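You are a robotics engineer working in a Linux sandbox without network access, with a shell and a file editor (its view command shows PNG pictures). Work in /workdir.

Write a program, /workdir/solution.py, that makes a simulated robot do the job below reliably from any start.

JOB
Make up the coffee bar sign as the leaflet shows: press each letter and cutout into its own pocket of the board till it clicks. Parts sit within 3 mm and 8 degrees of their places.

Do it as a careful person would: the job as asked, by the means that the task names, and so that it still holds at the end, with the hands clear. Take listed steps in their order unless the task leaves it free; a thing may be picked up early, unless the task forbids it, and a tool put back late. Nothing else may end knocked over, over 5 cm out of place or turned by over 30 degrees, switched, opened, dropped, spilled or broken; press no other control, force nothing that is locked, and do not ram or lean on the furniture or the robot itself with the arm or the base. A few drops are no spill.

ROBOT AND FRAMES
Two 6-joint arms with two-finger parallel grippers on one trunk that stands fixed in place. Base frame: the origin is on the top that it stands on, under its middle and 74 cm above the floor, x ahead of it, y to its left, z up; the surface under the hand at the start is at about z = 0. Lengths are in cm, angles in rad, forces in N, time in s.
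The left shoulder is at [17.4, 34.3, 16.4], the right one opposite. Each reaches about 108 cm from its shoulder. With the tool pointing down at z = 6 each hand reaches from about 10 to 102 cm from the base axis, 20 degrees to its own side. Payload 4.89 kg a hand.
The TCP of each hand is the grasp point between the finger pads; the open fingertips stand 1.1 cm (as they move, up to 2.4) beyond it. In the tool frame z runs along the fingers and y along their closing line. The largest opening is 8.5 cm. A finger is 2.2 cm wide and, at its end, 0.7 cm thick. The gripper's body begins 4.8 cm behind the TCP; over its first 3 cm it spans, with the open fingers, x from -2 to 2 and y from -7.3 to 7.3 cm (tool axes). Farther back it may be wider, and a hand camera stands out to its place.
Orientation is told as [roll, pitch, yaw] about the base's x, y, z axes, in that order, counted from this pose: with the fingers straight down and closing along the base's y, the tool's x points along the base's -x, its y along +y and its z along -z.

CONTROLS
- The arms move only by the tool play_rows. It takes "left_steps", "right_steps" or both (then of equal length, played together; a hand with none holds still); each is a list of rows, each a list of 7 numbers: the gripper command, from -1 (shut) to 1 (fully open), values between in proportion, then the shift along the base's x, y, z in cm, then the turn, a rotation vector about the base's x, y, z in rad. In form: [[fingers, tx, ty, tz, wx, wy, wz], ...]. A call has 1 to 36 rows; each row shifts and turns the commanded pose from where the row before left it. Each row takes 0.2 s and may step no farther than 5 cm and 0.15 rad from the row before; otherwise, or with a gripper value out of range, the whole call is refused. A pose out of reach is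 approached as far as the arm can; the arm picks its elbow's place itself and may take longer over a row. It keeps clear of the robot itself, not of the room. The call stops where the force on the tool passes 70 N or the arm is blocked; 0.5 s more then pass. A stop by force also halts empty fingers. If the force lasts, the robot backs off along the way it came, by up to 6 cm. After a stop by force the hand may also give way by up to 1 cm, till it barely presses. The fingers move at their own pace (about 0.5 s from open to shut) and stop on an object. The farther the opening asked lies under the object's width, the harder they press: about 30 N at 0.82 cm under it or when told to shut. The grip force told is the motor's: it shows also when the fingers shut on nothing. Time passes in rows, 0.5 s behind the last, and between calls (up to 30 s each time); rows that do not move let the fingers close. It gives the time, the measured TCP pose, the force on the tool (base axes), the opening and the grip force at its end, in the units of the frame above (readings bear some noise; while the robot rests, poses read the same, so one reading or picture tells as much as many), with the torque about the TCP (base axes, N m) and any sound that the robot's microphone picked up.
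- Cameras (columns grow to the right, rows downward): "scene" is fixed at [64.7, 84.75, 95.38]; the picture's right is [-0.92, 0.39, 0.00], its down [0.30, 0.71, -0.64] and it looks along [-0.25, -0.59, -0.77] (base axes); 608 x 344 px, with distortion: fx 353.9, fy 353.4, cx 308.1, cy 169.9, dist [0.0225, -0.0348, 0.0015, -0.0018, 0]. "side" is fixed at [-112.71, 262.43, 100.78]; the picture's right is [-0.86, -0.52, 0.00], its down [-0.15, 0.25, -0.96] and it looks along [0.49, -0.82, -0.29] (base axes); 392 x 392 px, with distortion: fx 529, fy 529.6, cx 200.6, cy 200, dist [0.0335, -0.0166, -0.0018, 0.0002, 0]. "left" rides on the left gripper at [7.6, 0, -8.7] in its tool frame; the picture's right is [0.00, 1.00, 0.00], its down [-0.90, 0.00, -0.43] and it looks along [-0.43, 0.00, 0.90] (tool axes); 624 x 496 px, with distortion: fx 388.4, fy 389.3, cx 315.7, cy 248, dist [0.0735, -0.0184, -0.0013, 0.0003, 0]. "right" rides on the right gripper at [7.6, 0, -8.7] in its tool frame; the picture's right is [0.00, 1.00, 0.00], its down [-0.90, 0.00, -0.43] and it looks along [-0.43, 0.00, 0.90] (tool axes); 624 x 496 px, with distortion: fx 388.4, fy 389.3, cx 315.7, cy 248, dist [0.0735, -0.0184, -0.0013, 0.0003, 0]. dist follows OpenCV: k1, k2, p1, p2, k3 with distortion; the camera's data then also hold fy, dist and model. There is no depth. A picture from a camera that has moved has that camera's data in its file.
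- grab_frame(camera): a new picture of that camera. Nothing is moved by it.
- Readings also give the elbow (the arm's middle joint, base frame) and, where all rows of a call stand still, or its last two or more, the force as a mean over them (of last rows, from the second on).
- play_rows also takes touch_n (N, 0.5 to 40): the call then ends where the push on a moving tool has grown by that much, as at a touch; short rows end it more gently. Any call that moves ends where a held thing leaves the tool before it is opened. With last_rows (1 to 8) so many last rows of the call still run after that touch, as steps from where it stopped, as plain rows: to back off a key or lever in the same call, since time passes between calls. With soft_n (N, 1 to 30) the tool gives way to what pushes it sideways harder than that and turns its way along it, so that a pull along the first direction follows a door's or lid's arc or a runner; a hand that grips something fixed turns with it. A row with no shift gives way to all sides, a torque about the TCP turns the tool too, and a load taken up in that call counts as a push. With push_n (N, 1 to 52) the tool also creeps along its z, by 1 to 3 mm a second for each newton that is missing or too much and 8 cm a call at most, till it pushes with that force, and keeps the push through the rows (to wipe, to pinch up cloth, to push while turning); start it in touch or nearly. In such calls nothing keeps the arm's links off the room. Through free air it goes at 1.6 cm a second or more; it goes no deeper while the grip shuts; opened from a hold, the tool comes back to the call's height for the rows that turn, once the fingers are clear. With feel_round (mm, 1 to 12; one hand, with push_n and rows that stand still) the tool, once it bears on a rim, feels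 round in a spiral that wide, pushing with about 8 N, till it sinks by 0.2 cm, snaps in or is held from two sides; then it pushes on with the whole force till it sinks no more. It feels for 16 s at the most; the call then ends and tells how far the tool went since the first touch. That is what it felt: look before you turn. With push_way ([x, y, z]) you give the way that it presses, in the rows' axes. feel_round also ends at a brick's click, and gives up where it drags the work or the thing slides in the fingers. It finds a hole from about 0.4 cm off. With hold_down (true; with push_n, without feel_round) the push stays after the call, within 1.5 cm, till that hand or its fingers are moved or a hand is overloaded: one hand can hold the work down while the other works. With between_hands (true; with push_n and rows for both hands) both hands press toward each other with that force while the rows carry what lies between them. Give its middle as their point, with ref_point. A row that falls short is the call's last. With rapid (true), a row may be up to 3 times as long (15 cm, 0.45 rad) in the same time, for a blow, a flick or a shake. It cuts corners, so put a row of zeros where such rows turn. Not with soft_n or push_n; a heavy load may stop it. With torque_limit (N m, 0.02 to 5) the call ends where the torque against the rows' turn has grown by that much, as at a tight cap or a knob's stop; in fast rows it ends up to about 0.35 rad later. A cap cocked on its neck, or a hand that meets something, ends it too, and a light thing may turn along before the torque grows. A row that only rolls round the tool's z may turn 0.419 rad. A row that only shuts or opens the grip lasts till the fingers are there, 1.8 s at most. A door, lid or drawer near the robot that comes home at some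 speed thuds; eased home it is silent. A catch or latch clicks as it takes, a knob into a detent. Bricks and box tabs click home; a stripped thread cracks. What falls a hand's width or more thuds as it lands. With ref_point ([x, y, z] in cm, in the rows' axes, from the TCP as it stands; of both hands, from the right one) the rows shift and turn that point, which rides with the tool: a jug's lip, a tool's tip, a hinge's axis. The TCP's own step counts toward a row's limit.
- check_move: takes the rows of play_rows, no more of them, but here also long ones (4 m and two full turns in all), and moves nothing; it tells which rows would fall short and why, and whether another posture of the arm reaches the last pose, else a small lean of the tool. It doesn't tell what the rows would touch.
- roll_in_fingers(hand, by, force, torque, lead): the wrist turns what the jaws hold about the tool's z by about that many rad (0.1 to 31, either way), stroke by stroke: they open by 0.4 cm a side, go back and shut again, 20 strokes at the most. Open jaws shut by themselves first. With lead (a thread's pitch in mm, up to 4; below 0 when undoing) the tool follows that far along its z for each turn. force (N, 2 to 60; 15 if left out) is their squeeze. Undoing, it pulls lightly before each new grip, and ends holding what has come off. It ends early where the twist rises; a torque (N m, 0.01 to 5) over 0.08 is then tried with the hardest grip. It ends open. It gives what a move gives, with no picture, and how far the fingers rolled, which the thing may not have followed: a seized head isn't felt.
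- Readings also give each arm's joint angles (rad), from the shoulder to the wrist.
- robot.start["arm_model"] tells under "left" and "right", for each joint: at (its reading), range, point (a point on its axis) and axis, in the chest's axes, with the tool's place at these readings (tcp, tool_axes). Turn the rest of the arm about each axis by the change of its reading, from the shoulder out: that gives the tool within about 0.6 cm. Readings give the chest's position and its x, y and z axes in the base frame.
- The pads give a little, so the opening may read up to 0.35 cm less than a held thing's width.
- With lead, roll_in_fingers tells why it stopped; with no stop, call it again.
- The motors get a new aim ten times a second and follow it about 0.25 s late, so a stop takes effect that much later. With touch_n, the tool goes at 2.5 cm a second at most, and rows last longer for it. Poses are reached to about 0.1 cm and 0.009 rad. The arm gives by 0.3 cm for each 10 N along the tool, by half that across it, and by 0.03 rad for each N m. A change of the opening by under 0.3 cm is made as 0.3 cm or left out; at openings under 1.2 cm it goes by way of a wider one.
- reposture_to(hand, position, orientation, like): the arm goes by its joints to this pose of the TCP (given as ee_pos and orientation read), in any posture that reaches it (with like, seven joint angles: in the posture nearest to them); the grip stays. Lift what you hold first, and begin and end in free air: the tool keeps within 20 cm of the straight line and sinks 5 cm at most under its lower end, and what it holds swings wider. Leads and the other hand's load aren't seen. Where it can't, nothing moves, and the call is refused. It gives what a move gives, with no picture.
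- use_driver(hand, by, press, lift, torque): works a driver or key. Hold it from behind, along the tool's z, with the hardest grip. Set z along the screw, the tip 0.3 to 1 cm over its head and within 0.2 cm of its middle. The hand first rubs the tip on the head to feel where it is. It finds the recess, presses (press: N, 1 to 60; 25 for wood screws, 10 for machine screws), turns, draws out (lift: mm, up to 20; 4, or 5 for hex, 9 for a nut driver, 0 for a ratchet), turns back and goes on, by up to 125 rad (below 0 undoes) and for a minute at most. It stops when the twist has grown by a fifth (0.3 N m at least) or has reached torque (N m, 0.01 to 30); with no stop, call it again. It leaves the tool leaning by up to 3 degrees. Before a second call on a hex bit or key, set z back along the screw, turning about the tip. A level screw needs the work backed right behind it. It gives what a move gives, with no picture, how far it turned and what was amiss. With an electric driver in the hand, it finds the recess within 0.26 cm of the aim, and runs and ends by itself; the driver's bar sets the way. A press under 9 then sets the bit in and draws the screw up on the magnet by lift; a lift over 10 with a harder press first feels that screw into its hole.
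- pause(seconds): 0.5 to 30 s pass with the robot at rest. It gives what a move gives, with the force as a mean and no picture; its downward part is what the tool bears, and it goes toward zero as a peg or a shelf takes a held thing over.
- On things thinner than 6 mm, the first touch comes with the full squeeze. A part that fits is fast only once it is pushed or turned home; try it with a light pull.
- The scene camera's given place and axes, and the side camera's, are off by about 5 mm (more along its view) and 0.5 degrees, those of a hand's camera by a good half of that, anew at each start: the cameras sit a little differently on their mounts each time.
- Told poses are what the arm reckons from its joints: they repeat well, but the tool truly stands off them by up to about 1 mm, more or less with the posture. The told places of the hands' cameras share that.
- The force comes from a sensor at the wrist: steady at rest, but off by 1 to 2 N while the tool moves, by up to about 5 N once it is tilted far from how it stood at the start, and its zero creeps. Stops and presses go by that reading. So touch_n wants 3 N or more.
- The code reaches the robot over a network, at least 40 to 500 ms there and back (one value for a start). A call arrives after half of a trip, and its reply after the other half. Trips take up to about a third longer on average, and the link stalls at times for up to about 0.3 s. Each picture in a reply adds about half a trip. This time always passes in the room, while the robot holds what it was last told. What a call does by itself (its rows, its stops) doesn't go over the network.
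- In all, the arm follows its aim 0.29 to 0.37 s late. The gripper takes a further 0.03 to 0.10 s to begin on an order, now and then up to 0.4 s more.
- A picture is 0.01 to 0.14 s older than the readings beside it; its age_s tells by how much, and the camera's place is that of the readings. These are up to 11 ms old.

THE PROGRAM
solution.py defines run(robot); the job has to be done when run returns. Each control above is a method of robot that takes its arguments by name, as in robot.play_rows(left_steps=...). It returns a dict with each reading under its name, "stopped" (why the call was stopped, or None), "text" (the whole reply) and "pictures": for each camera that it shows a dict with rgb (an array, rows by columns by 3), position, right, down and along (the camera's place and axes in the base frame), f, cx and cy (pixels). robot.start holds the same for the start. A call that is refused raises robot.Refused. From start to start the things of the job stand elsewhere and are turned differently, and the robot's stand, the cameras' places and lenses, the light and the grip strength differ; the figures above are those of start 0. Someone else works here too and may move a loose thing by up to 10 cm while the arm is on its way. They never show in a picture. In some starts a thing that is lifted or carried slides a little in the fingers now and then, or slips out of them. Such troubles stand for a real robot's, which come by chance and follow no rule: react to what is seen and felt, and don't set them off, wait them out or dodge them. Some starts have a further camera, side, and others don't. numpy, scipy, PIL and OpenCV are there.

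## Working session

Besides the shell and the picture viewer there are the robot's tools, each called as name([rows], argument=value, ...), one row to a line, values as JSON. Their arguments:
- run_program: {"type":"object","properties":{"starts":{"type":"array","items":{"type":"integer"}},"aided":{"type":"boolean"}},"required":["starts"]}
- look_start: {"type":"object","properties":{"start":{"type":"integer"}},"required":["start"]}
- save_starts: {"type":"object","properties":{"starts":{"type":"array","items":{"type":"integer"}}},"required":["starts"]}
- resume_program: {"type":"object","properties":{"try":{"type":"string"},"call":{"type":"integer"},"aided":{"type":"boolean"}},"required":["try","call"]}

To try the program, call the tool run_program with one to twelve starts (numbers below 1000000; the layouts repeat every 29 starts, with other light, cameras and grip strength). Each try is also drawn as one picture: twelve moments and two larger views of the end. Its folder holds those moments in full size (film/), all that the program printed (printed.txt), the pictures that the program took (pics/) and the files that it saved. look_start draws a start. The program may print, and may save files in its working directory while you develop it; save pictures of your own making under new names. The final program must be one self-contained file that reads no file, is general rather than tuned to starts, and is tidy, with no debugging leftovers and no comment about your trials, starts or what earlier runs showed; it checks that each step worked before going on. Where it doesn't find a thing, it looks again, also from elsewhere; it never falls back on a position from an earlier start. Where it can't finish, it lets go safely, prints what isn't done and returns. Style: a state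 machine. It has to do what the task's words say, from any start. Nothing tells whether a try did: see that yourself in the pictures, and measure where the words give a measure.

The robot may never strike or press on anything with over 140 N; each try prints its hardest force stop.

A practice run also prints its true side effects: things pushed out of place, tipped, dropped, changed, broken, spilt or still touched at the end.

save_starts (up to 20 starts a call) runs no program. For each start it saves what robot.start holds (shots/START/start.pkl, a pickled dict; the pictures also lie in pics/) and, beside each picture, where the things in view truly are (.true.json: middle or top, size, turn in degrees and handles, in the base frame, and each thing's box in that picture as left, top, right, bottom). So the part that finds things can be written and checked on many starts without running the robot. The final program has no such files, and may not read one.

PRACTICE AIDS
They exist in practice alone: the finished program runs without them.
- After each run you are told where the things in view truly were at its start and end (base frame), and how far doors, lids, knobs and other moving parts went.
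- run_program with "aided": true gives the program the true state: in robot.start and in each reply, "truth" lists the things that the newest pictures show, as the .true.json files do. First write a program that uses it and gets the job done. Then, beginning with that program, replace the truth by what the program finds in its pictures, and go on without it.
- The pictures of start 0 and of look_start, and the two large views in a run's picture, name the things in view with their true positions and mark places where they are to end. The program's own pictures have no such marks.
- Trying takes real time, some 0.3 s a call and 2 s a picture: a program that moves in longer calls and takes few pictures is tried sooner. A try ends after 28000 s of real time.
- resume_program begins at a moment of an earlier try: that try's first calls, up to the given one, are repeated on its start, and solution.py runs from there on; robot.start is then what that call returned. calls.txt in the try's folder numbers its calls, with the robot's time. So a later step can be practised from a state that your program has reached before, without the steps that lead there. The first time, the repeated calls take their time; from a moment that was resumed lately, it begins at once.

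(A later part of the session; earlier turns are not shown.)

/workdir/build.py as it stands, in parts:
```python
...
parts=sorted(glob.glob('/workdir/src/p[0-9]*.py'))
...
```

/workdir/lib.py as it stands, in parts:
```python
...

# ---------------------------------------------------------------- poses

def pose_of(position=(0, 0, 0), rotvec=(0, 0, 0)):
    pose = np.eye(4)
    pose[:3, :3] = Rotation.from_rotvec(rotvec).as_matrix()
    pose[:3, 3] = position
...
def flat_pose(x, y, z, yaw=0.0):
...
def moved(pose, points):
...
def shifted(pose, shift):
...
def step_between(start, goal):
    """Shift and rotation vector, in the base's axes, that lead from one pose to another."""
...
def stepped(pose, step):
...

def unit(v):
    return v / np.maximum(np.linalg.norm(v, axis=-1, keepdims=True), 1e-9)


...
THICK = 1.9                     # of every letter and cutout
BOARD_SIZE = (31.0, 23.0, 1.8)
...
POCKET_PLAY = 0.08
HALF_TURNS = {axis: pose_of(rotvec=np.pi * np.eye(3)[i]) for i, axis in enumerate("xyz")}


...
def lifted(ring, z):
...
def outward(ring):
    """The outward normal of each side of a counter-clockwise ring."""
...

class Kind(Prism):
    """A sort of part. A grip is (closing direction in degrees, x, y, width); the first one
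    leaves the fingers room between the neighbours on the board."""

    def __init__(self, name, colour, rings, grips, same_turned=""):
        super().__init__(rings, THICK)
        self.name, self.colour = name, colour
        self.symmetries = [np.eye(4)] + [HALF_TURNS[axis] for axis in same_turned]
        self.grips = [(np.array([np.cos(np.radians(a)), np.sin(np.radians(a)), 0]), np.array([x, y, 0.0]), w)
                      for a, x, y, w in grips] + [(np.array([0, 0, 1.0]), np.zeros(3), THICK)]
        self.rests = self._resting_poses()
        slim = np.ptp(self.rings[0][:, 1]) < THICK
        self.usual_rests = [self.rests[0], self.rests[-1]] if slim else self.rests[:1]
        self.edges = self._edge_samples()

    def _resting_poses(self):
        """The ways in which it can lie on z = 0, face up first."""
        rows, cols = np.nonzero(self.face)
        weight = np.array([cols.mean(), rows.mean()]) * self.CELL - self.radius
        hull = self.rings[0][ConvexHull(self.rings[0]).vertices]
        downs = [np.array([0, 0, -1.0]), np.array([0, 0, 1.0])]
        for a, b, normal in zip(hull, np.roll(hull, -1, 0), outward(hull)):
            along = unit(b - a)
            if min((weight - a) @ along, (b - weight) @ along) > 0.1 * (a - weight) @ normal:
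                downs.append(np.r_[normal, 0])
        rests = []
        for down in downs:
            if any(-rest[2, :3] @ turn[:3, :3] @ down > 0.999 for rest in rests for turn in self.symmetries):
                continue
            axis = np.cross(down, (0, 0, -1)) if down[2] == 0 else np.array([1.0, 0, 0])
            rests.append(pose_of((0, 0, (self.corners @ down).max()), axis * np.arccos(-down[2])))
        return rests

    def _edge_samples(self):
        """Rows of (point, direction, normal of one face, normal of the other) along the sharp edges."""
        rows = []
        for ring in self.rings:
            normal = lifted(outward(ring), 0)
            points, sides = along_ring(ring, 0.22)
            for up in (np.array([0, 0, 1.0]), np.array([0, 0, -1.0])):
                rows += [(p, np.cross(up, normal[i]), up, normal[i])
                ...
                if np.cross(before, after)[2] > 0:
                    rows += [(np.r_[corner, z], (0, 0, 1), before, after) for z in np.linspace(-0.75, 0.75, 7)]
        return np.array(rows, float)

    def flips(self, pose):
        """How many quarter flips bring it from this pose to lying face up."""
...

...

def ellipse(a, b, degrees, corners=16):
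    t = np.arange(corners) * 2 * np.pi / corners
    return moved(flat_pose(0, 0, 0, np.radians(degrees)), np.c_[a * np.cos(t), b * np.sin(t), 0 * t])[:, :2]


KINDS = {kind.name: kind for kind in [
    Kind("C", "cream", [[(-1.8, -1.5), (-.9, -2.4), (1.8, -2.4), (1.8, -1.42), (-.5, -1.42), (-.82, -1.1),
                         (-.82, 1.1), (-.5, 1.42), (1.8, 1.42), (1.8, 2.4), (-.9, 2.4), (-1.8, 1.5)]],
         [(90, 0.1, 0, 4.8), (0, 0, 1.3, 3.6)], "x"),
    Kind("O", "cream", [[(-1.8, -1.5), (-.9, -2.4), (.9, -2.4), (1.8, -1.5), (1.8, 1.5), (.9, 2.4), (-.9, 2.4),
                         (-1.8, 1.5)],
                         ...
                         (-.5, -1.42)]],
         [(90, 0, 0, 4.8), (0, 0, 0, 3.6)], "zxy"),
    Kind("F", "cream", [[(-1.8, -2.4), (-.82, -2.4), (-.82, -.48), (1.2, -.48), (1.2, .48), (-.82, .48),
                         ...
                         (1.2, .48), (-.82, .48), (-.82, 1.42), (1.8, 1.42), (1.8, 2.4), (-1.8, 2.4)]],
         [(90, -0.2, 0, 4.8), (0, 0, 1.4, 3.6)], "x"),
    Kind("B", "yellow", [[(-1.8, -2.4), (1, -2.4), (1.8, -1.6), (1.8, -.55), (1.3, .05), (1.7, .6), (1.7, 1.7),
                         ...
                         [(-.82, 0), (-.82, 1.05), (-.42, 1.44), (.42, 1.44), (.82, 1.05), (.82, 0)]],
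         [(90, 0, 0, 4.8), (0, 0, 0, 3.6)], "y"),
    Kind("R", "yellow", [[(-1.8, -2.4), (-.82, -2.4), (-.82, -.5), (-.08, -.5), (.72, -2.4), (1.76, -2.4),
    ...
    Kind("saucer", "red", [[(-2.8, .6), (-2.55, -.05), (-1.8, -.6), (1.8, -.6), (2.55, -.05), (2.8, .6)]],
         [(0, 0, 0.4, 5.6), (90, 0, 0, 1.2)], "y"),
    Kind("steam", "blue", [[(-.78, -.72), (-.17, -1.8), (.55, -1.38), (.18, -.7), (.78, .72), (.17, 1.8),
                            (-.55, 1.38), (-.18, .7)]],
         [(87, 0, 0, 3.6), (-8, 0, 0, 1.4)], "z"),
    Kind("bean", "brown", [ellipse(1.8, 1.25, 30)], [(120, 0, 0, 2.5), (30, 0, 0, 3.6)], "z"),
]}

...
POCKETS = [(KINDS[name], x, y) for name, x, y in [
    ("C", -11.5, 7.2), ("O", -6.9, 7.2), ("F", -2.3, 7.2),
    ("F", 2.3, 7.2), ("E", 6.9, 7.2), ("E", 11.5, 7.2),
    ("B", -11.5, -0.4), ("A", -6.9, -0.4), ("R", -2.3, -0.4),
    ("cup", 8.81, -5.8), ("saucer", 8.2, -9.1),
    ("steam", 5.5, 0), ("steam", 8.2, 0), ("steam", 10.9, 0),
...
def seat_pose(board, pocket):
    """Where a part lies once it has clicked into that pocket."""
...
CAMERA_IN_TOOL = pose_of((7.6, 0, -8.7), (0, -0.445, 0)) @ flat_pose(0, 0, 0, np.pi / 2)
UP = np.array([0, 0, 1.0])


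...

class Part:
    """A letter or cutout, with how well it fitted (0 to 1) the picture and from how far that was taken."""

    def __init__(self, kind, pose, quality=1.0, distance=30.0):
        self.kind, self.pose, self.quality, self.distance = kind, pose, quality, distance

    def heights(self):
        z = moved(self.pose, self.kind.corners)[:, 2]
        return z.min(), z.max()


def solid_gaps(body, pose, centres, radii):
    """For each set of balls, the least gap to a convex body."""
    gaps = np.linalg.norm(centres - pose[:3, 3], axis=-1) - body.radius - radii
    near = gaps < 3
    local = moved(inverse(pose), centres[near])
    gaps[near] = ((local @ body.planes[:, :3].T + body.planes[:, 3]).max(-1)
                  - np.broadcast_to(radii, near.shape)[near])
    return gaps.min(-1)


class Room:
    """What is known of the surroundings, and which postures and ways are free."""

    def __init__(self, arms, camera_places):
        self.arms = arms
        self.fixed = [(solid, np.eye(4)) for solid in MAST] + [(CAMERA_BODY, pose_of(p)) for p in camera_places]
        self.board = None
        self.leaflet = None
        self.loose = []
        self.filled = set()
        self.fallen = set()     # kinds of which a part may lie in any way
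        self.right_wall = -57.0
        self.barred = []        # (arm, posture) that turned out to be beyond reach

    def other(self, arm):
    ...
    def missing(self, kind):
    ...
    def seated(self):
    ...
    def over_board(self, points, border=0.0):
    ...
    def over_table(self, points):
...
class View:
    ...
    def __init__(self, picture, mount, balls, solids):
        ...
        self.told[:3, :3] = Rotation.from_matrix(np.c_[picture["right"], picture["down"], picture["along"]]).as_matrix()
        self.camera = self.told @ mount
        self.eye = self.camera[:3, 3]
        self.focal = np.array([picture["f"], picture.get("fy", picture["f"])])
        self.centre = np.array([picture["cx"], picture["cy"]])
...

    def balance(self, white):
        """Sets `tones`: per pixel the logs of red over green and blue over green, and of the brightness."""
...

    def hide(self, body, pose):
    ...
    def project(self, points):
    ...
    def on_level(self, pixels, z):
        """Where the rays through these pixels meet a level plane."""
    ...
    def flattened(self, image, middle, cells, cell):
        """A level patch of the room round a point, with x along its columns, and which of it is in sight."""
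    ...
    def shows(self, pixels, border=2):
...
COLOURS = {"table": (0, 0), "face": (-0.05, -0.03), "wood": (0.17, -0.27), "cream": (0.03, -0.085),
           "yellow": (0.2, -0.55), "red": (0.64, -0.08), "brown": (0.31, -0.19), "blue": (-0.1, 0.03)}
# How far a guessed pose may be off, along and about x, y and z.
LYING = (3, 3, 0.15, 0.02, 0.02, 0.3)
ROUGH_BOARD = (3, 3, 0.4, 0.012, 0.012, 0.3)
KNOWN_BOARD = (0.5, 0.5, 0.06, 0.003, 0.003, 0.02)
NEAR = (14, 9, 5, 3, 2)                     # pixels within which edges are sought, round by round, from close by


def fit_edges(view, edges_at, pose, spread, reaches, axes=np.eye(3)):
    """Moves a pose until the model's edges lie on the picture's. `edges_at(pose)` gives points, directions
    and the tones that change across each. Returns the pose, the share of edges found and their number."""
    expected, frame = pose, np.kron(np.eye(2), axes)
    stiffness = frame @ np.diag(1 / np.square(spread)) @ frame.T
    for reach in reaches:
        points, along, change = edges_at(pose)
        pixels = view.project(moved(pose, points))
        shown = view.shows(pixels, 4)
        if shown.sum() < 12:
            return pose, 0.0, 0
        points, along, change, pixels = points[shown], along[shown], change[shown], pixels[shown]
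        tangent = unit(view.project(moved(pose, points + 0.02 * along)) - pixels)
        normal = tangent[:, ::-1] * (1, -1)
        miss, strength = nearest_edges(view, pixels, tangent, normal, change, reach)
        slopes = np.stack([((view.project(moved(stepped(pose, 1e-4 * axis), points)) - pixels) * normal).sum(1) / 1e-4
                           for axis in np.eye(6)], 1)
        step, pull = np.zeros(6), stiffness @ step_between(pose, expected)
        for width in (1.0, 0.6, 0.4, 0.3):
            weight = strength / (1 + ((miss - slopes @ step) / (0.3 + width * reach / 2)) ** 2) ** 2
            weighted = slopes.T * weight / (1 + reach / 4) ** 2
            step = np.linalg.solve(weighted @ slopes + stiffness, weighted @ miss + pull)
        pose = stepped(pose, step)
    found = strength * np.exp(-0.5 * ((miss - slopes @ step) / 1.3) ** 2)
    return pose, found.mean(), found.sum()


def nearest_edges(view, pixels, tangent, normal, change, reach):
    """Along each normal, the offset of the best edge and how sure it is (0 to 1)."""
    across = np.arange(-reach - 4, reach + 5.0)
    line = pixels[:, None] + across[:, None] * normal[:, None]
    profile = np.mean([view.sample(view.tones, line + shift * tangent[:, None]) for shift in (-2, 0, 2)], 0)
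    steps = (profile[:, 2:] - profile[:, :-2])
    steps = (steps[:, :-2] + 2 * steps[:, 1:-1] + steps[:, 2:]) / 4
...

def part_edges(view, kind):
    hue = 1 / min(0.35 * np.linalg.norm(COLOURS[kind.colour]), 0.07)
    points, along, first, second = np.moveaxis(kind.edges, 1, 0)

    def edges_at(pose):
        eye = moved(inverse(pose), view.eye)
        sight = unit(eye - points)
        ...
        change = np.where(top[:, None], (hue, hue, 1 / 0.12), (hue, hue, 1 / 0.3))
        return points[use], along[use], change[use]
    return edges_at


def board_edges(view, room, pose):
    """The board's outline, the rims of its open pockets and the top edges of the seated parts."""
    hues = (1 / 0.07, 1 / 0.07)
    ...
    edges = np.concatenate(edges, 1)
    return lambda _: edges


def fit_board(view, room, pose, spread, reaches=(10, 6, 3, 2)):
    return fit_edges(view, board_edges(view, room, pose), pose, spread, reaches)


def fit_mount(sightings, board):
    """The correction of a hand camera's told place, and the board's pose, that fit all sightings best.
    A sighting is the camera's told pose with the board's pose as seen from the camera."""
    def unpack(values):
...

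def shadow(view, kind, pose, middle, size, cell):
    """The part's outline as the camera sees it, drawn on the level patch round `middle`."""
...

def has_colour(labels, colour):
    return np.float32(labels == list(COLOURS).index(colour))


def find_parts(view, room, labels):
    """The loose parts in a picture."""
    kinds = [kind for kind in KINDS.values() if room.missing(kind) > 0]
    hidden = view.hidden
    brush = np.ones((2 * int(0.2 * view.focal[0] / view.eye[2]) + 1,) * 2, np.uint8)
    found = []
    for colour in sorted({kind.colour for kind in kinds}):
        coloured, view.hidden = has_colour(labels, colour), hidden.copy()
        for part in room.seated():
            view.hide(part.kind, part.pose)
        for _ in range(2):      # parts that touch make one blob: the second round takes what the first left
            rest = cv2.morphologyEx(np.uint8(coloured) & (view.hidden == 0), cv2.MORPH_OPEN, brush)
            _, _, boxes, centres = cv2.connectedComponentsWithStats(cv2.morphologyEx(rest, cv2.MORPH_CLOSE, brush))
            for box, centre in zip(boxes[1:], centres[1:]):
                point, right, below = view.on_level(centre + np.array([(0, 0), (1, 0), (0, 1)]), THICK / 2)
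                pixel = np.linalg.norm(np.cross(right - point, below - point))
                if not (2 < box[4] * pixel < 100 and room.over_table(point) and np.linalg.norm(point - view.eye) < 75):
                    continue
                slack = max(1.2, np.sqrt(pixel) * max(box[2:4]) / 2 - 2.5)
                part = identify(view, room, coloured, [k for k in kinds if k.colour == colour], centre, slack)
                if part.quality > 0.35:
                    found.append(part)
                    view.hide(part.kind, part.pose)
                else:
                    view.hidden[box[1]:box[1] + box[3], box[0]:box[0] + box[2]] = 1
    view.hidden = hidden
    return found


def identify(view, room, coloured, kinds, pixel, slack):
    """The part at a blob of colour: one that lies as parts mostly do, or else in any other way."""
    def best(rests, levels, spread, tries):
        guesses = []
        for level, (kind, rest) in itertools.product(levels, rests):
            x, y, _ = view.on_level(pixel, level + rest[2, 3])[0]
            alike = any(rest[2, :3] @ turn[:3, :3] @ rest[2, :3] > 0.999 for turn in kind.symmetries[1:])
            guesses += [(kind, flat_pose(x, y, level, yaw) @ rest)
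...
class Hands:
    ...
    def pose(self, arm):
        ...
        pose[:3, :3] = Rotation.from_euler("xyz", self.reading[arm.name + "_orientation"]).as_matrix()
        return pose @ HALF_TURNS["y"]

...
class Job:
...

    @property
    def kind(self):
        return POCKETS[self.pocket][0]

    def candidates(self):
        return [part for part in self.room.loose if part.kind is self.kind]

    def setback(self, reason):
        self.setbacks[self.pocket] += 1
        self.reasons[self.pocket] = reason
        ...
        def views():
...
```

View /workdir/v/see.png

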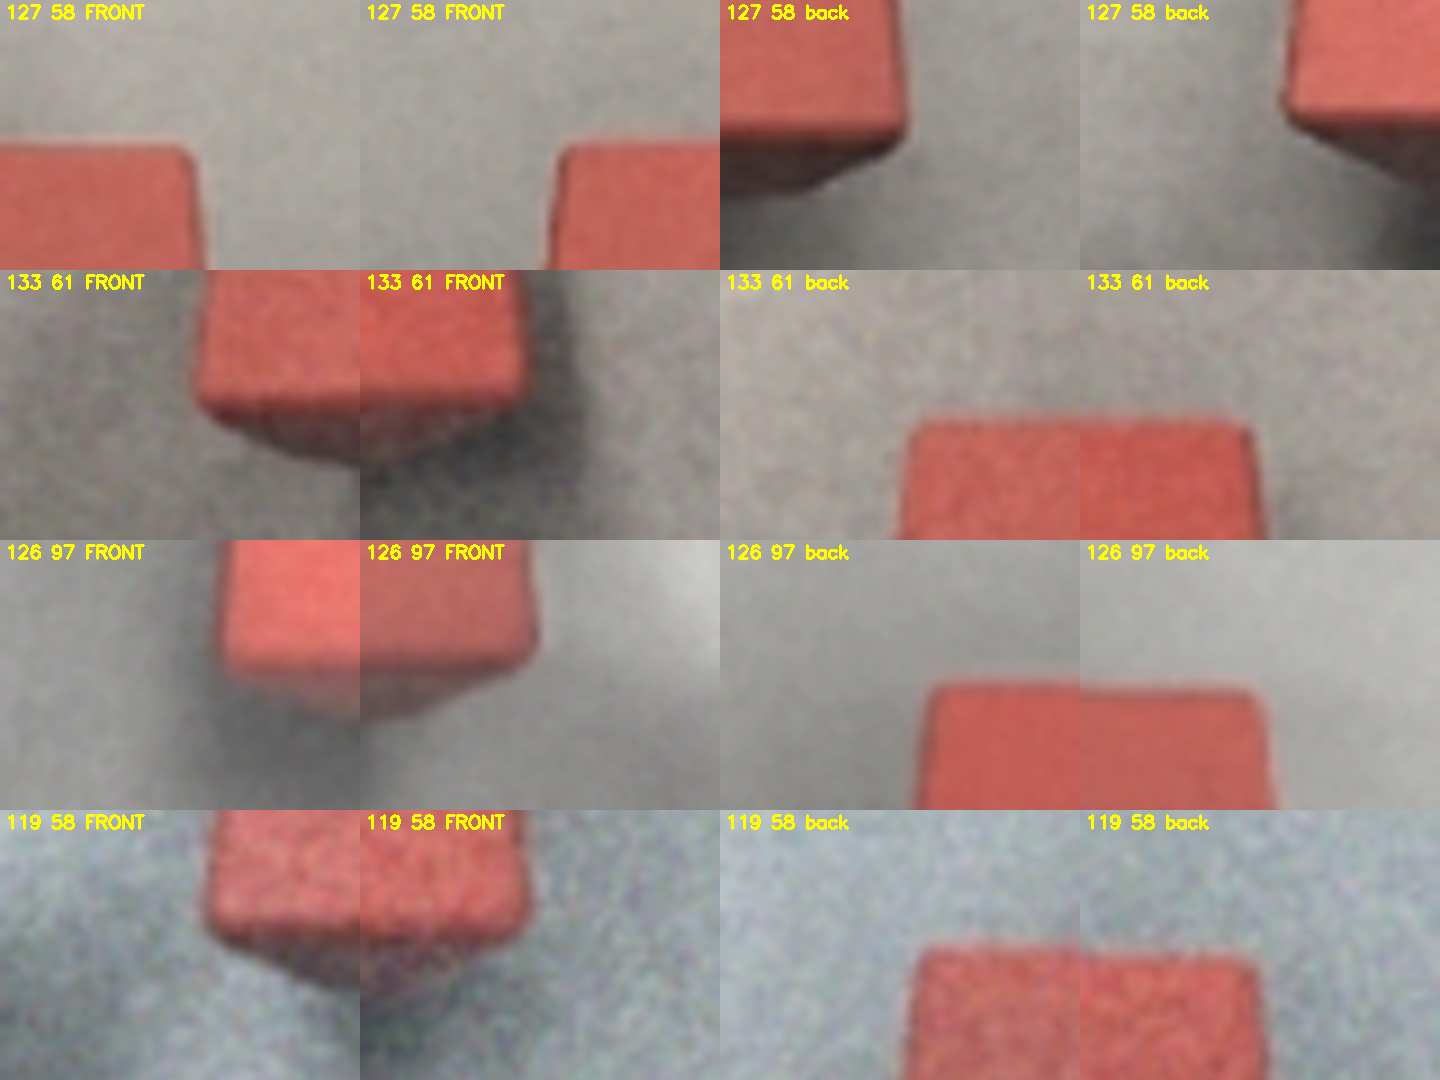

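```bash
cd /workdir && cp -r src src_v1 && python - <<'EOF'
import re
def sub(f, old, new, count=1):
    s = open(f).read()
    assert s.count(old) >= 1, (f, old[:60])
    if count == 1: assert s.count(old) == 1, (f, old[:60], s.count(old))
    open(f, 'w').write(s.replace(old, new))
def between(f, a, b, new):
    s = open(f).read(); i = s.index(a); j = s.index(b, i) if b else len(s)
    open(f, 'w').write(s[:i] + new + s[j:])
open('ed.py','w').write('''def sub(f, old, new, count=1):
    f = '/workdir/src/' + f; s = open(f).read()
    assert s.count(old) >= 1, (f, old[:60])
    if count == 1: assert s.count(old) == 1, (f, old[:60], s.count(old))
    open(f, 'w').write(s.replace(old, new))
def between(f, a, b, new):
    f = '/workdir/src/' + f; s = open(f).read(); i = s.index(a); j = s.index(b, i) if b else len(s)
    open(f, 'w').write(s[:i] + new + s[j:])
''')
from ed import *
sub('p0_head.py', '''def unit(v):''', '''def level(degrees):
    return np.array([np.cos(np.radians(degrees)), np.sin(np.radians(degrees)), 0])


def unit(v):''')
sub('p0_head.py', '''# ---------------------------------------------------------------- poses
''', '''# ---------------------------------------------------------------- poses

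UP = np.array([0, 0, 1.0])

''')
sub('p0_head.py', 'def level(degrees)', 'def direction(degrees)')
sub('p2_arm.py', 'UP = np.array([0, 0, 1.0])\n', '')
sub('p1_shapes.py', '''HALF_TURNS = {axis: pose_of(rotvec=np.pi * np.eye(3)[i]) for i, axis in enumerate("xyz")}
''', '')
between('p1_shapes.py', 'class Kind(Prism):', '    def _edge_samples', '''class Kind(Prism):
    """A sort of part. A grip is (closing direction in degrees, x, y, width); the first one leaves the
    fingers room between the neighbours on the board. `mirrors` are the directions about which it can be
    turned over and still look the same; it clicks only face up, though."""

    def __init__(self, name, colour, rings, grips, mirrors=(), half_turn=False):
        super().__init__(rings, THICK)
        self.name, self.colour = name, colour
        self.turns = [np.eye(4)] + [flat_pose(0, 0, 0, np.pi)] * half_turn
        self.mirrors = [pose_of(rotvec=np.pi * direction(degrees)) for degrees in mirrors]
        self.symmetries = self.turns + self.mirrors
        self.grips = [(direction(degrees), np.array([x, y, 0.0]), width) for degrees, x, y, width in grips]
        self.grips.append((UP, np.zeros(3), THICK))
        self.rests = self._resting_poses()
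        self.all_rests = [rest @ turn for rest in self.rests for turn in self.symmetries]
        slim = np.ptp(self.rings[0][:, 1]) < THICK
        self.usual_rests = [self.rests[0], self.rests[-1]] if slim else self.rests[:1]
        self.edges = self._edge_samples()

    def _resting_poses(self):
        """The ways in which it can lie on z = 0 that look different, face up first."""
        rows, cols = np.nonzero(self.face)
        weight = np.array([cols.mean(), rows.mean()]) * self.CELL - self.radius
        hull = self.rings[0][ConvexHull(self.rings[0]).vertices]
        downs = [-UP, UP]
        for a, b, normal in zip(hull, np.roll(hull, -1, 0), outward(hull)):
            along = unit(b - a)
            if min((weight - a) @ along, (b - weight) @ along) > 0.1 * (a - weight) @ normal:
                downs.append(np.r_[normal, 0])
        rests = []
        for down in downs:
            if any(-rest[2, :3] @ turn[:3, :3] @ down > 0.999 for rest in rests for turn in self.symmetries):
                continue
            axis = np.cross(UP, down) if down[2] == 0 else direction(0)
            rests.append(pose_of((0, 0, (self.corners @ down).max()), axis * np.arccos(-down[2])))
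        return rests

''')
sub('p1_shapes.py', 'for up in (np.array([0, 0, 1.0]), np.array([0, 0, -1.0])):', 'for up in (UP, -UP):')
sub('p1_shapes.py', '(np.r_[corner, z], (0, 0, 1), before, after)', '(np.r_[corner, z], UP, before, after)')
between('p1_shapes.py', '    def flips(self, pose):', '\n\ndef ellipse', '''    def nearest(self, pose, to):
        """Of the poses that look like this one, that which is turned least from another."""
        return max((pose @ turn for turn in self.symmetries), key=lambda p: (p[:3, :3] * to[:3, :3]).sum())

    def gap(self, a, b):
        return gap(self.nearest(a, b), b)

    def rests_near(self, pose):
        return sorted(self.all_rests, key=lambda rest: -rest[2, :3] @ pose[2, :3])

    def settled(self, pose):
        """The nearest pose in which it lies on the table."""
        rest = self.rests_near(pose)[0]
        turn = pose[:3, :3] @ rest[:3, :3].T
        return flat_pose(*pose[:2, 3], 0, np.arctan2(turn[1, 0] - turn[0, 1], turn[0, 0] + turn[1, 1])) @ rest
''')
sub('p1_shapes.py', '[(90, 0.1, 0, 4.8), (0, 0, 1.3, 3.6)], "x")', '[(90, 0.1, 0, 4.8), (0, 0, 1.3, 3.6)], mirrors=[0])')
sub('p1_shapes.py', '(0, 0, 0, 3.6)], "zxy")', '(0, 0, 0, 3.6)], mirrors=[0, 90], half_turn=True)')
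sub('p1_shapes.py', '(0, 0, 1.4, 3.6)], "x")', '(0, 0, 1.4, 3.6)], mirrors=[0])')
sub('p1_shapes.py', '(0, 0, 0, 3.6)], "y")', '(0, 0, 0, 3.6)], mirrors=[90])')
sub('p1_shapes.py', '[(0, 0, 0.4, 5.6), (90, 0, 0, 1.2)], "y")', '[(0, 0, 0.1, 5.6), (90, 0, 0, 1.2)], mirrors=[90])')
sub('p1_shapes.py', '(-8, 0, 0, 1.4)], "z")', '(-8, 0, 0, 1.4)], half_turn=True)')
sub('p1_shapes.py', '[(120, 0, 0, 2.5), (30, 0, 0, 3.6)], "z")', '\n         [(120, 0, 0, 2.5), (30, 0, 0, 3.6)], mirrors=[30, 120], half_turn=True)')
sub('p1_shapes.py', '[ellipse(1.8, 1.25, 30)], \n', '[ellipse(1.8, 1.25, 30)],\n')

between('p3_room.py', 'class Part:', '\n\ndef solid_gaps', '''class Part:
    """A letter or cutout, with how well it fitted (0 to 1) the picture and from how far that was taken.
    Unless `face_known`, its pose may as well be one of those that look the same."""

    def __init__(self, kind, pose, quality=1.0, distance=30.0, face_known=False):
        self.kind, self.pose, self.quality, self.distance = kind, pose, quality, distance
        self.face_known = face_known

    def at(self, pose):
        return Part(self.kind, pose, face_known=self.face_known)

    def succeed(self, earlier):
        """Takes over what was known of the part when it lay elsewhere."""
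        if earlier.kind is self.kind and earlier.face_known:
            self.pose, self.face_known = self.kind.nearest(self.pose, earlier.pose), True

    def turns(self):
        return self.kind.turns if self.face_known else self.kind.symmetries

    def flips(self):
        """How many quarter flips bring it to lie face up."""
        return 1 - round(max((self.pose @ turn)[2, 2] for turn in self.turns()))

    def heights(self):
        z = moved(self.pose, self.kind.corners)[:, 2]
        return z.min(), z.max()

    def on_table(self):
        distance, angle = gap(self.pose, self.kind.settled(self.pose))
        return distance < 0.35 and angle < 0.15

    def sits_at(self, seat):
        distance, angle = self.kind.gap(self.pose, seat)
        return distance < 0.35 and angle < 0.15
''')

sub('p4_view.py', '''        self.camera = self.told @ mount
        self.eye = self.camera[:3, 3]
''', '''        self.camera = self.told @ mount
''')
sub('p4_view.py', '''    def balance(self''', '''    @property
    def eye(self):
        return self.camera[:3, 3]

    def scale(self, point):
        """Pixels for each cm."""
        return self.focal[0] / np.linalg.norm(point - self.eye)

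    def balance(self''')
sub('p6_hands.py', '@ HALF_TURNS["y"]', '@ pose_of(rotvec=(0, np.pi, 0))')

# ---- seeing
between('p5_see.py', '# How far a guessed pose', '\n\ndef nearest_edges', '''# How far a guessed pose may be off, along and about x, y and z.
LYING = (3, 3, 0.06, 0.01, 0.01, 0.3)
ANYHOW = (1, 1, 1, 0.3, 0.3, 0.3)
GRIPPED = (0.08, 0.1, 0.1, 0.02, 0.04, 0.04)
ROUGH_BOARD = (3, 3, 0.4, 0.012, 0.012, 0.3)
KNOWN_BOARD = (0.5, 0.5, 0.06, 0.003, 0.003, 0.02)
NEAR = (14, 9, 5, 3, 2)                     # pixels within which edges are sought, round by round, from close by


def fit_edges(views, edges_at, pose, spread, reaches, axes=np.eye(3)):
    """Moves a pose until the model's edges lie on the pictures'. `edges_at(view, pose)` gives points,
    directions and the tones that change across each. Returns the pose, the share of edges found and
    their number."""
    expected, frame = pose, np.kron(np.eye(2), axes)
    stiffness = frame @ np.diag(1 / np.square(spread)) @ frame.T
    for reach in reaches:
        rows = np.vstack([edge_misses(view, pose, *edges_at(view, pose), reach) for view in views])
        if len(rows) < 12:
            return pose, 0.0, 0
        miss, strength, slopes = rows[:, 0], rows[:, 1], rows[:, 2:]
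        step, pull = np.zeros(6), stiffness @ step_between(pose, expected)
        for width in (1.0, 0.6, 0.4, 0.3):
            weight = strength / (1 + ((miss - slopes @ step) / (0.3 + width * reach / 2)) ** 2) ** 2
            weighted = slopes.T * weight / (1 + reach / 4) ** 2
            step = np.linalg.solve(weighted @ slopes + stiffness, weighted @ miss + pull)
        pose = stepped(pose, step)
    found = strength * np.exp(-0.5 * ((miss - slopes @ step) / 1.3) ** 2)
    return pose, found.mean(), found.sum()


def edge_misses(view, pose, points, along, change, reach):
    """For each edge point in sight: how far off the picture's edge is, how sure, and how a step moves it."""
    points, along = moved(pose, points), along @ pose[:3, :3].T
    pixels = view.project(points)
    shown = view.shows(pixels, 4)
    if not shown.any():
        return np.zeros((0, 8))
    points, along, change, pixels = points[shown], along[shown], change[shown], pixels[shown]
    tangent = unit(view.project(points + 0.02 * along) - pixels)
    normal = tangent[:, ::-1] * (1, -1)
    slopes = ((view.project(points + 1e-4 * np.eye(3)[:, None]) - pixels) * normal).sum(-1).T / 1e-4
    return np.column_stack([*nearest_edges(view, pixels, tangent, normal, change, reach),
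                            slopes, np.cross(points - pose[:3, 3], slopes)])
''')
sub('p5_see.py', '''def part_edges(view, kind):
''', '''def fit_part(views, kind, pose, spread, reaches, axes=np.eye(3)):
''')
sub('p5_see.py', '    def edges_at(pose):\n', '    def edges_at(view, pose):\n')
sub('p5_see.py', '''        return points[use], along[use], change[use]
    return edges_at
''', '''        return points[use], along[use], change[use]

    return fit_edges(views, edges_at, pose, spread, reaches, axes)
''')
sub('p5_see.py', '''def board_edges(view, room, pose):
    """The board's outline, the rims of its open pockets and the top edges of the seated parts."""''', '''def fit_board(view, room, pose, spread, reaches=(10, 6, 3, 2)):
    """Fits the board's outline, the rims of its open pockets and the top edges of the seated parts."""''')
between('p5_see.py', '    return lambda _: edges', '\n\ndef fit_mount', '''    return fit_edges([view], lambda *_: edges, pose, spread, reaches)
''')
between('p5_see.py', 'def shadow(', None, '''def has_colour(labels, colour):
    return labels == list(COLOURS).index(colour)


def draw_part(image, kind, pose, project):
    """Marks the part's silhouette; `project` turns points of the room into places in the image."""
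    ends = [[np.int32(16 * project(moved(pose, lifted(ring, z)))) for ring in kind.rings]
            for z in (kind.half, -kind.half)]
    for end in ends:
        cv2.fillPoly(image, end, 1, shift=4)
    for top, bottom in zip(*ends):
        for i in range(len(top)):
            cv2.fillConvexPoly(image, np.array([top[i - 1], top[i], bottom[i], bottom[i - 1]]), 1, shift=4)
    return image


class Patch:
    """A picture's votes for and against a part (1 to -1), laid on a level plane round a point.
    `shifts` are the moves of a part that are to be scored."""

    def __init__(self, view, votes, middle, cell, shifts):
        self.view, self.middle, self.cell, self.size = view, middle, cell, round(9.6 / cell)
        cells = np.rint(self._project(middle + shifts) - (self.size - 1) / 2).astype(int)
        extra = np.abs(cells).max() + 1
        self.columns, self.rows = (cells + extra).T
        self.votes = np.prod(view.flattened(votes, middle, (self.size + 2 * extra,) * 2, cell), 0, np.float32)
        self.inner = self.votes[extra:-extra, extra:-extra]

    def _project(self, points):
        rays = points - self.view.eye
        spots = self.view.eye + rays * (self.middle[2] - self.view.eye[2]) / rays[:, 2:]
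        return (spots - self.middle)[:, :2] / self.cell + (self.size - 1) / 2

    def _drawn(self, kind, pose):
        return draw_part(np.zeros((self.size, self.size), np.float32), kind, pose, self._project)

    def scores(self, kind, pose):
        return cv2.matchTemplate(self.votes, self._drawn(kind, pose), cv2.TM_CCORR)[self.rows, self.columns]

    def areas(self, kind, pose):
        """Of the part's silhouette: how much has votes for it, how much has any votes, and all of it."""
        drawn = self._drawn(kind, pose)
        return (drawn * self.inner.clip(0)).sum(), (drawn * np.abs(self.inner)).sum(), drawn.sum()


def match_part(views, votes, guesses, spread, slack, tries, lift=0.0, cell=0.1):
    """The Part that fits best. Each guess (kind, pose) may be `slack` cm off sideways and `lift` in height."""
    middle = np.mean([pose[:3, 3] for _, pose in guesses], 0)
    sideways = np.arange(-slack, slack + 0.01, cell)
    shifts = np.stack(np.meshgrid(sideways, sideways, np.arange(-lift, lift + 0.01, 0.3)), -1).reshape(-1, 3)
    patches = [Patch(view, vote, middle, cell, shifts) for view, vote in zip(views, votes)]
    ranked = []
    for kind, pose in guesses:
        scores = sum(patch.scores(kind, pose) for patch in patches)
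        ranked.append((scores.max(), kind, shifted(pose, shifts[scores.argmax()])))
    ranked.sort(key=lambda entry: -entry[0])
    reaches = [int(np.ceil(views[0].scale(middle) * cm)) + 1 for cm in (0.1 + 1.2 * cell, 0.05 + cell, 0.08, 0.04)]
    tried, fitted = [], []
    for _, kind, pose in ranked:
        if not any(kind is k and np.all(np.less(kind.gap(pose, p), (0.5, 0.2))) for k, p in tried):
            tried.append((kind, pose))
            pose, edges, _ = fit_part(views, kind, pose, spread, reaches)
            fitted.append((*np.sum([patch.areas(kind, pose) for patch in patches], 0), edges, kind, pose))
        if len(tried) == tries:
            break
    most = max(fit[0] for fit in fitted)
    quality, kind, pose = max(((edges * inside / (seen + most - inside + 1) * np.sqrt(seen / (area + 1)), kind, pose)
                               for inside, seen, area, edges, kind, pose in fitted), key=lambda fit: fit[0])
    return Part(kind, pose, quality, np.linalg.norm(middle - views[0].eye))


def yawed(kind, rest, count):
    """The poses that look different among so many turns of a resting pose about the upright."""
    alike = any(rest[2, :3] @ turn[:3, :3] @ rest[2, :3] > 0.999 for turn in kind.symmetries[1:])
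    return [flat_pose(0, 0, 0, 2 * np.pi * i / count) @ rest for i in range(count // 2 if alike else count)]


def find_parts(view, room):
    """The parts that lie on the table in a picture."""
    kinds = [kind for kind in KINDS.values() if room.missing(kind) > 0]
    labels, hidden = colour_labels(view, room), view.hidden
    brush = np.ones((2 * int(0.2 * view.focal[0] / view.eye[2]) + 1,) * 2, np.uint8)
    found = []
    for colour in sorted({kind.colour for kind in kinds}):
        coloured, view.hidden = has_colour(labels, colour), hidden.copy()
        for part in room.seated():
            view.hide(part.kind, part.pose)
        for _ in range(2):      # parts that touch make one blob: the second round takes what the first left
            rest = cv2.morphologyEx(np.uint8(coloured & (view.hidden == 0)), cv2.MORPH_OPEN, brush)
            _, _, boxes, centres = cv2.connectedComponentsWithStats(cv2.morphologyEx(rest, cv2.MORPH_CLOSE, brush))
            for box, centre in zip(boxes[1:], centres[1:]):
                point, right, below = view.on_level(centre + np.array([(0, 0), (1, 0), (0, 1)]), THICK / 2)
                pixel = np.linalg.norm(np.cross(right - point, below - point))
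                if (not 2 < box[4] * pixel < 100 or np.linalg.norm(point - view.eye) > 75
                        or not room.over_table(point) or room.over_board(view.on_level(centre, BOARD_SIZE[2] + 0.6))):
                    continue
                slack = max(1.2, np.sqrt(pixel) * max(box[2:4]) / 2 - 2.5)
                part = identify(view, room, coloured, [k for k in kinds if k.colour == colour], centre, slack)
                if part.quality > 0.35 and not room.over_board(part.pose[:3, 3]):
                    found.append(part)
                    view.hide(part.kind, part.pose)
                else:
                    view.hidden[box[1]:box[1] + box[3], box[0]:box[0] + box[2]] = 1
    view.hidden = hidden
    return found


def identify(view, room, coloured, kinds, pixel, slack):
    """The part at a blob of colour: one that lies as parts mostly do, or else in any other way."""
    def best(rests, tries):
        guesses = [(kind, shifted(pose, view.on_level(pixel, rest[2, 3])[0] * (1, 1, 0)))
                   for kind, rest in rests for pose in yawed(kind, rest, 30)]
        return match_part([view], [np.float32(2 * coloured - 1)], guesses, LYING, slack, tries)

    part = best([(kind, rest) for kind in kinds for rest in kind.usual_rests], 5)
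    if part.quality < 0.85 and any(kind in room.fallen for kind in kinds):
        other = best([(kind, rest) for kind in kinds if kind in room.fallen for rest in kind.rests], 10)
        part = other if other.quality > part.quality + 0.05 else part
    part.pose = part.kind.settled(part.pose)
    return part


def note_parts(view, room):
    """Brings the room's list of loose parts up to date with a picture; returns the parts taken from it."""
    found = find_parts(view, room)
    for old in [part for part in room.loose if part.on_table()]:
        distance = np.linalg.norm(old.pose[:3, 3] - view.eye)
        new = min(found, key=lambda part: gap(part.pose, old.pose)[0], default=None)
        if new is None or gap(new.pose, old.pose)[0] > 2:
            in_sight = view.shows(view.project(moved(old.pose, old.kind.corners * 1.3))).all()
            if in_sight and distance < old.distance + 10 and not room.over_board(
                    view.on_level(view.project(old.pose[:3, 3]), BOARD_SIZE[2] + THICK), 1):
                room.loose.remove(old)
        elif new.quality > min(old.quality * old.distance / distance, 0.65):
            new.succeed(old)
            room.loose.remove(old)
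        else:
            found.remove(new)
    room.loose += found
    return found


def stray_votes(view, room, colour):
    """Per pixel: 1 where the colour shows and no known part accounts for it, 0 where a known part
    looks the same or may stand in front, and -1 elsewhere."""
    alike, others = np.zeros_like(view.hidden), np.zeros_like(view.hidden)
    for part in room.seated() + room.loose:
        if view.shows(view.project(moved(part.pose, part.kind.corners))).any():
            draw_part(alike if part.kind.colour == colour else others, part.kind, part.pose, view.project)
    alike = cv2.dilate(alike, np.ones((5, 5), np.uint8))
    return np.float32(np.where(has_colour(colour_labels(view, room), colour), 1, others - 1.0) * (1 - alike))


def stray_place(views, votes, room, around, reach):
    """Where, within reach of a place, the pictures agree on most of a stray colour; or None."""
    cell, size = 0.2, int(10 * reach)
    x, y = np.meshgrid(*[(np.arange(size) - (size - 1) / 2) * cell] * 2)
    places = []
    for z in (1.0, 2.0, 3.0, 4.0):
        middle = np.r_[around[:2], z]
        patches = [np.prod(view.flattened(vote, middle, (size, size), cell), 0, np.float32)
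                   for view, vote in zip(views, votes)]
        agreed = cv2.morphologyEx(np.mean(patches, 0).clip(0), cv2.MORPH_OPEN, np.ones((2, 2), np.uint8))
        points = middle + np.stack([x, y, 0 * x], -1)
        amount = cv2.GaussianBlur(agreed * room.over_table(points), (0, 0), 1.2 / cell)
        places.append((amount.max(), points.reshape(-1, 3)[amount.argmax()]))
    amount, place = max(places, key=lambda entry: entry[0])
    return np.r_[place[:2], 2.6] if amount > 0.08 else None


def find_stray(views, votes, kind, place):
    """The part near a place, however it lies or leans, from pictures of several sides."""
    leans = [np.zeros(3)] + [angle * direction(360 * i / count) for angle, count in ((0.3, 6), (0.6, 10))
                             for i in range(count)]
    ups = []
    for rest in (pose_of(rotvec=lean) @ rest for lean in leans for rest in kind.rests):
        if all(up[2, :3] @ turn[:3, :3] @ rest[2, :3] < 0.975 for up in ups for turn in kind.symmetries):
            ups.append(rest)
    guesses = [(kind, shifted(pose, place - pose[:3, 3])) for up in ups for pose in yawed(kind, up, 24)]
    return match_part(views, votes, guesses, ANYHOW, 1.8, 25, lift=2.1, cell=0.2)


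def fit_held(view, kind, tool, held, pushed):
    """The pose of the part in the fingers, or None. Since it was at `held` it may have swung and sunk
    or, if it was pushed on, have risen."""
    fits = []
    for sunk, swing in itertools.product(np.arange(-4 * pushed, 7) * 0.2, (0, -0.12, 0.12)):
        guess = shifted(tool @ stepped(held, np.array([0, 0, 0, 0, swing, 0])), -sunk * UP)
        pose, share, count = fit_part([view], kind, guess, GRIPPED, NEAR[2:], tool[:3, :3])
        fits.append((count * (0.85 if sunk or swing else 1), share, pose))
    _, share, pose = max(fits, key=lambda fit: fit[0])
    return pose if share > 0.35 else None


def is_seated(view, board, pocket, within=0.17):
    kind, seat = POCKETS[pocket][0], seat_pose(board, pocket)
    if view.shows(view.project(moved(seat, kind.corners))).mean() < 0.7:
        return False
    pose, share, _ = fit_part([view], kind, seat, (0.5, 0.5, 0.05, 0.02, 0.02, 0.2), (6, 4, 2))
    distance, angle = gap(pose, seat)
    return share > 0.55 and distance < within and angle < 0.1
''')
EOF
python build.py && python - <<'EOF'
import sys; sys.path.insert(0,'/workdir')
from lib import *
for k in KINDS.values(): print(k.name,[ (r[2,:3].round(2).tolist(), round(r[2,3],2)) for r in k.rests])
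sight = CAMERA_IN_TOOL[:3, :3] @ unit(np.array([0, -0.15, 1]))
for t in (0,.4,-.3): print(t, np.degrees(np.arccos(-(pose_of(rotvec=(0,np.pi+t,0))[:3,:3]@sight)[2])))
EOF
```

```text
1955 lines
C [([0.0, 0.0, 1.0], np.float64(0.95)), ([-1.0, 0.0, 0.0], np.float64(1.8)), ([-0.0, -1.0, 0.0], np.float64(2.4)), ([1.0, 0.0, 0.0], np.float64(1.8))]
O [([0.0, 0.0, 1.0], np.float64(0.95)), ([1.0, 0.0, 0.0], np.float64(1.8)), ([-0.0, 1.0, 0.0], np.float64(2.4))]
F [([0.0, 0.0, 1.0], np.float64(0.95)), ([0.0, 0.0, -1.0], np.float64(0.95)), ([-0.0, -1.0, 0.0], np.float64(2.4)), ([1.0, 0.0, 0.0], np.float64(1.8)), ([-0.69, 0.72, 0.0], np.float64(1.17)), ([-0.95, 0.3, 0.0], np.float64(1.29))]
E [([0.0, 0.0, 1.0], np.float64(0.95)), ([-0.0, 1.0, 0.0], np.float64(2.4)), ([-1.0, 0.0, 0.0], np.float64(1.8)), ([1.0, 0.0, 0.0], np.float64(1.8))]
B [([0.0, 0.0, 1.0], np.float64(0.95)), ([0.0, 0.0, -1.0], np.float64(0.95)), ([1.0, 0.0, 0.0], np.float64(1.8)), ([-0.0, 1.0, 0.0], np.float64(2.4)), ([-0.71, 0.71, 0.0], np.float64(2.4)), ([-1.0, -0.04, -0.0], np.float64(1.77)), ([-0.0, -1.0, 0.0], np.float64(2.4))]
A [([0.0, 0.0, 1.0], np.float64(0.95)), ([-0.0, 1.0, 0.0], np.float64(2.4)), ([-1.0, 0.0, 0.0], np.float64(1.8)), ([-0.71, -0.71, 0.0], np.float64(2.26)), ([-0.0, -1.0, 0.0], np.float64(2.4))]
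R [([0.0, 0.0, 1.0], np.float64(0.95)), ([0.0, 0.0, -1.0], np.float64(0.95)), ([1.0, 0.0, 0.0], np.float64(1.8)), ([-0.0, 1.0, 0.0], np.float64(2.4)), ([-0.71, -0.71, 0.0], np.float64(2.4)), ([-0.0, -1.0, 0.0], np.float64(2.4))]
cup [([0.0, 0.0, 1.0], np.float64(0.95)), ([0.0, 0.0, -1.0], np.float64(0.95)), ([-0.0, -1.0, 0.0], np.float64(1.9)), ([1.0, 0.07, 0.0], np.float64(2.77)), ([0.89, 0.45, -0.0], np.float64(2.64)), ([-0.0, 1.0, 0.0], np.float64(1.9)), ([-0.51, 0.86, -0.0], np.float64(1.78))]
saucer [([0.0, 0.0, 1.0], np.float64(0.95)), ([-0.0, -1.0, 0.0], np.float64(0.6)), ([-0.0, 1.0, 0.0], np.float64(0.6))]
steam [([0.0, 0.0, 1.0], np.float64(0.95)), ([0.0, 0.0, -1.0], np.float64(0.95)), ([-0.99, 0.11, 0.0], np.float64(0.7))]
bean [([0.0, 0.0, 1.0], np.float64(0.95)), ([0.38, -0.93, 0.0], np.float64(1.24))]
0 16.965856273373515
0.4 5.952455531859359
-0.3 34.15459012729822
```

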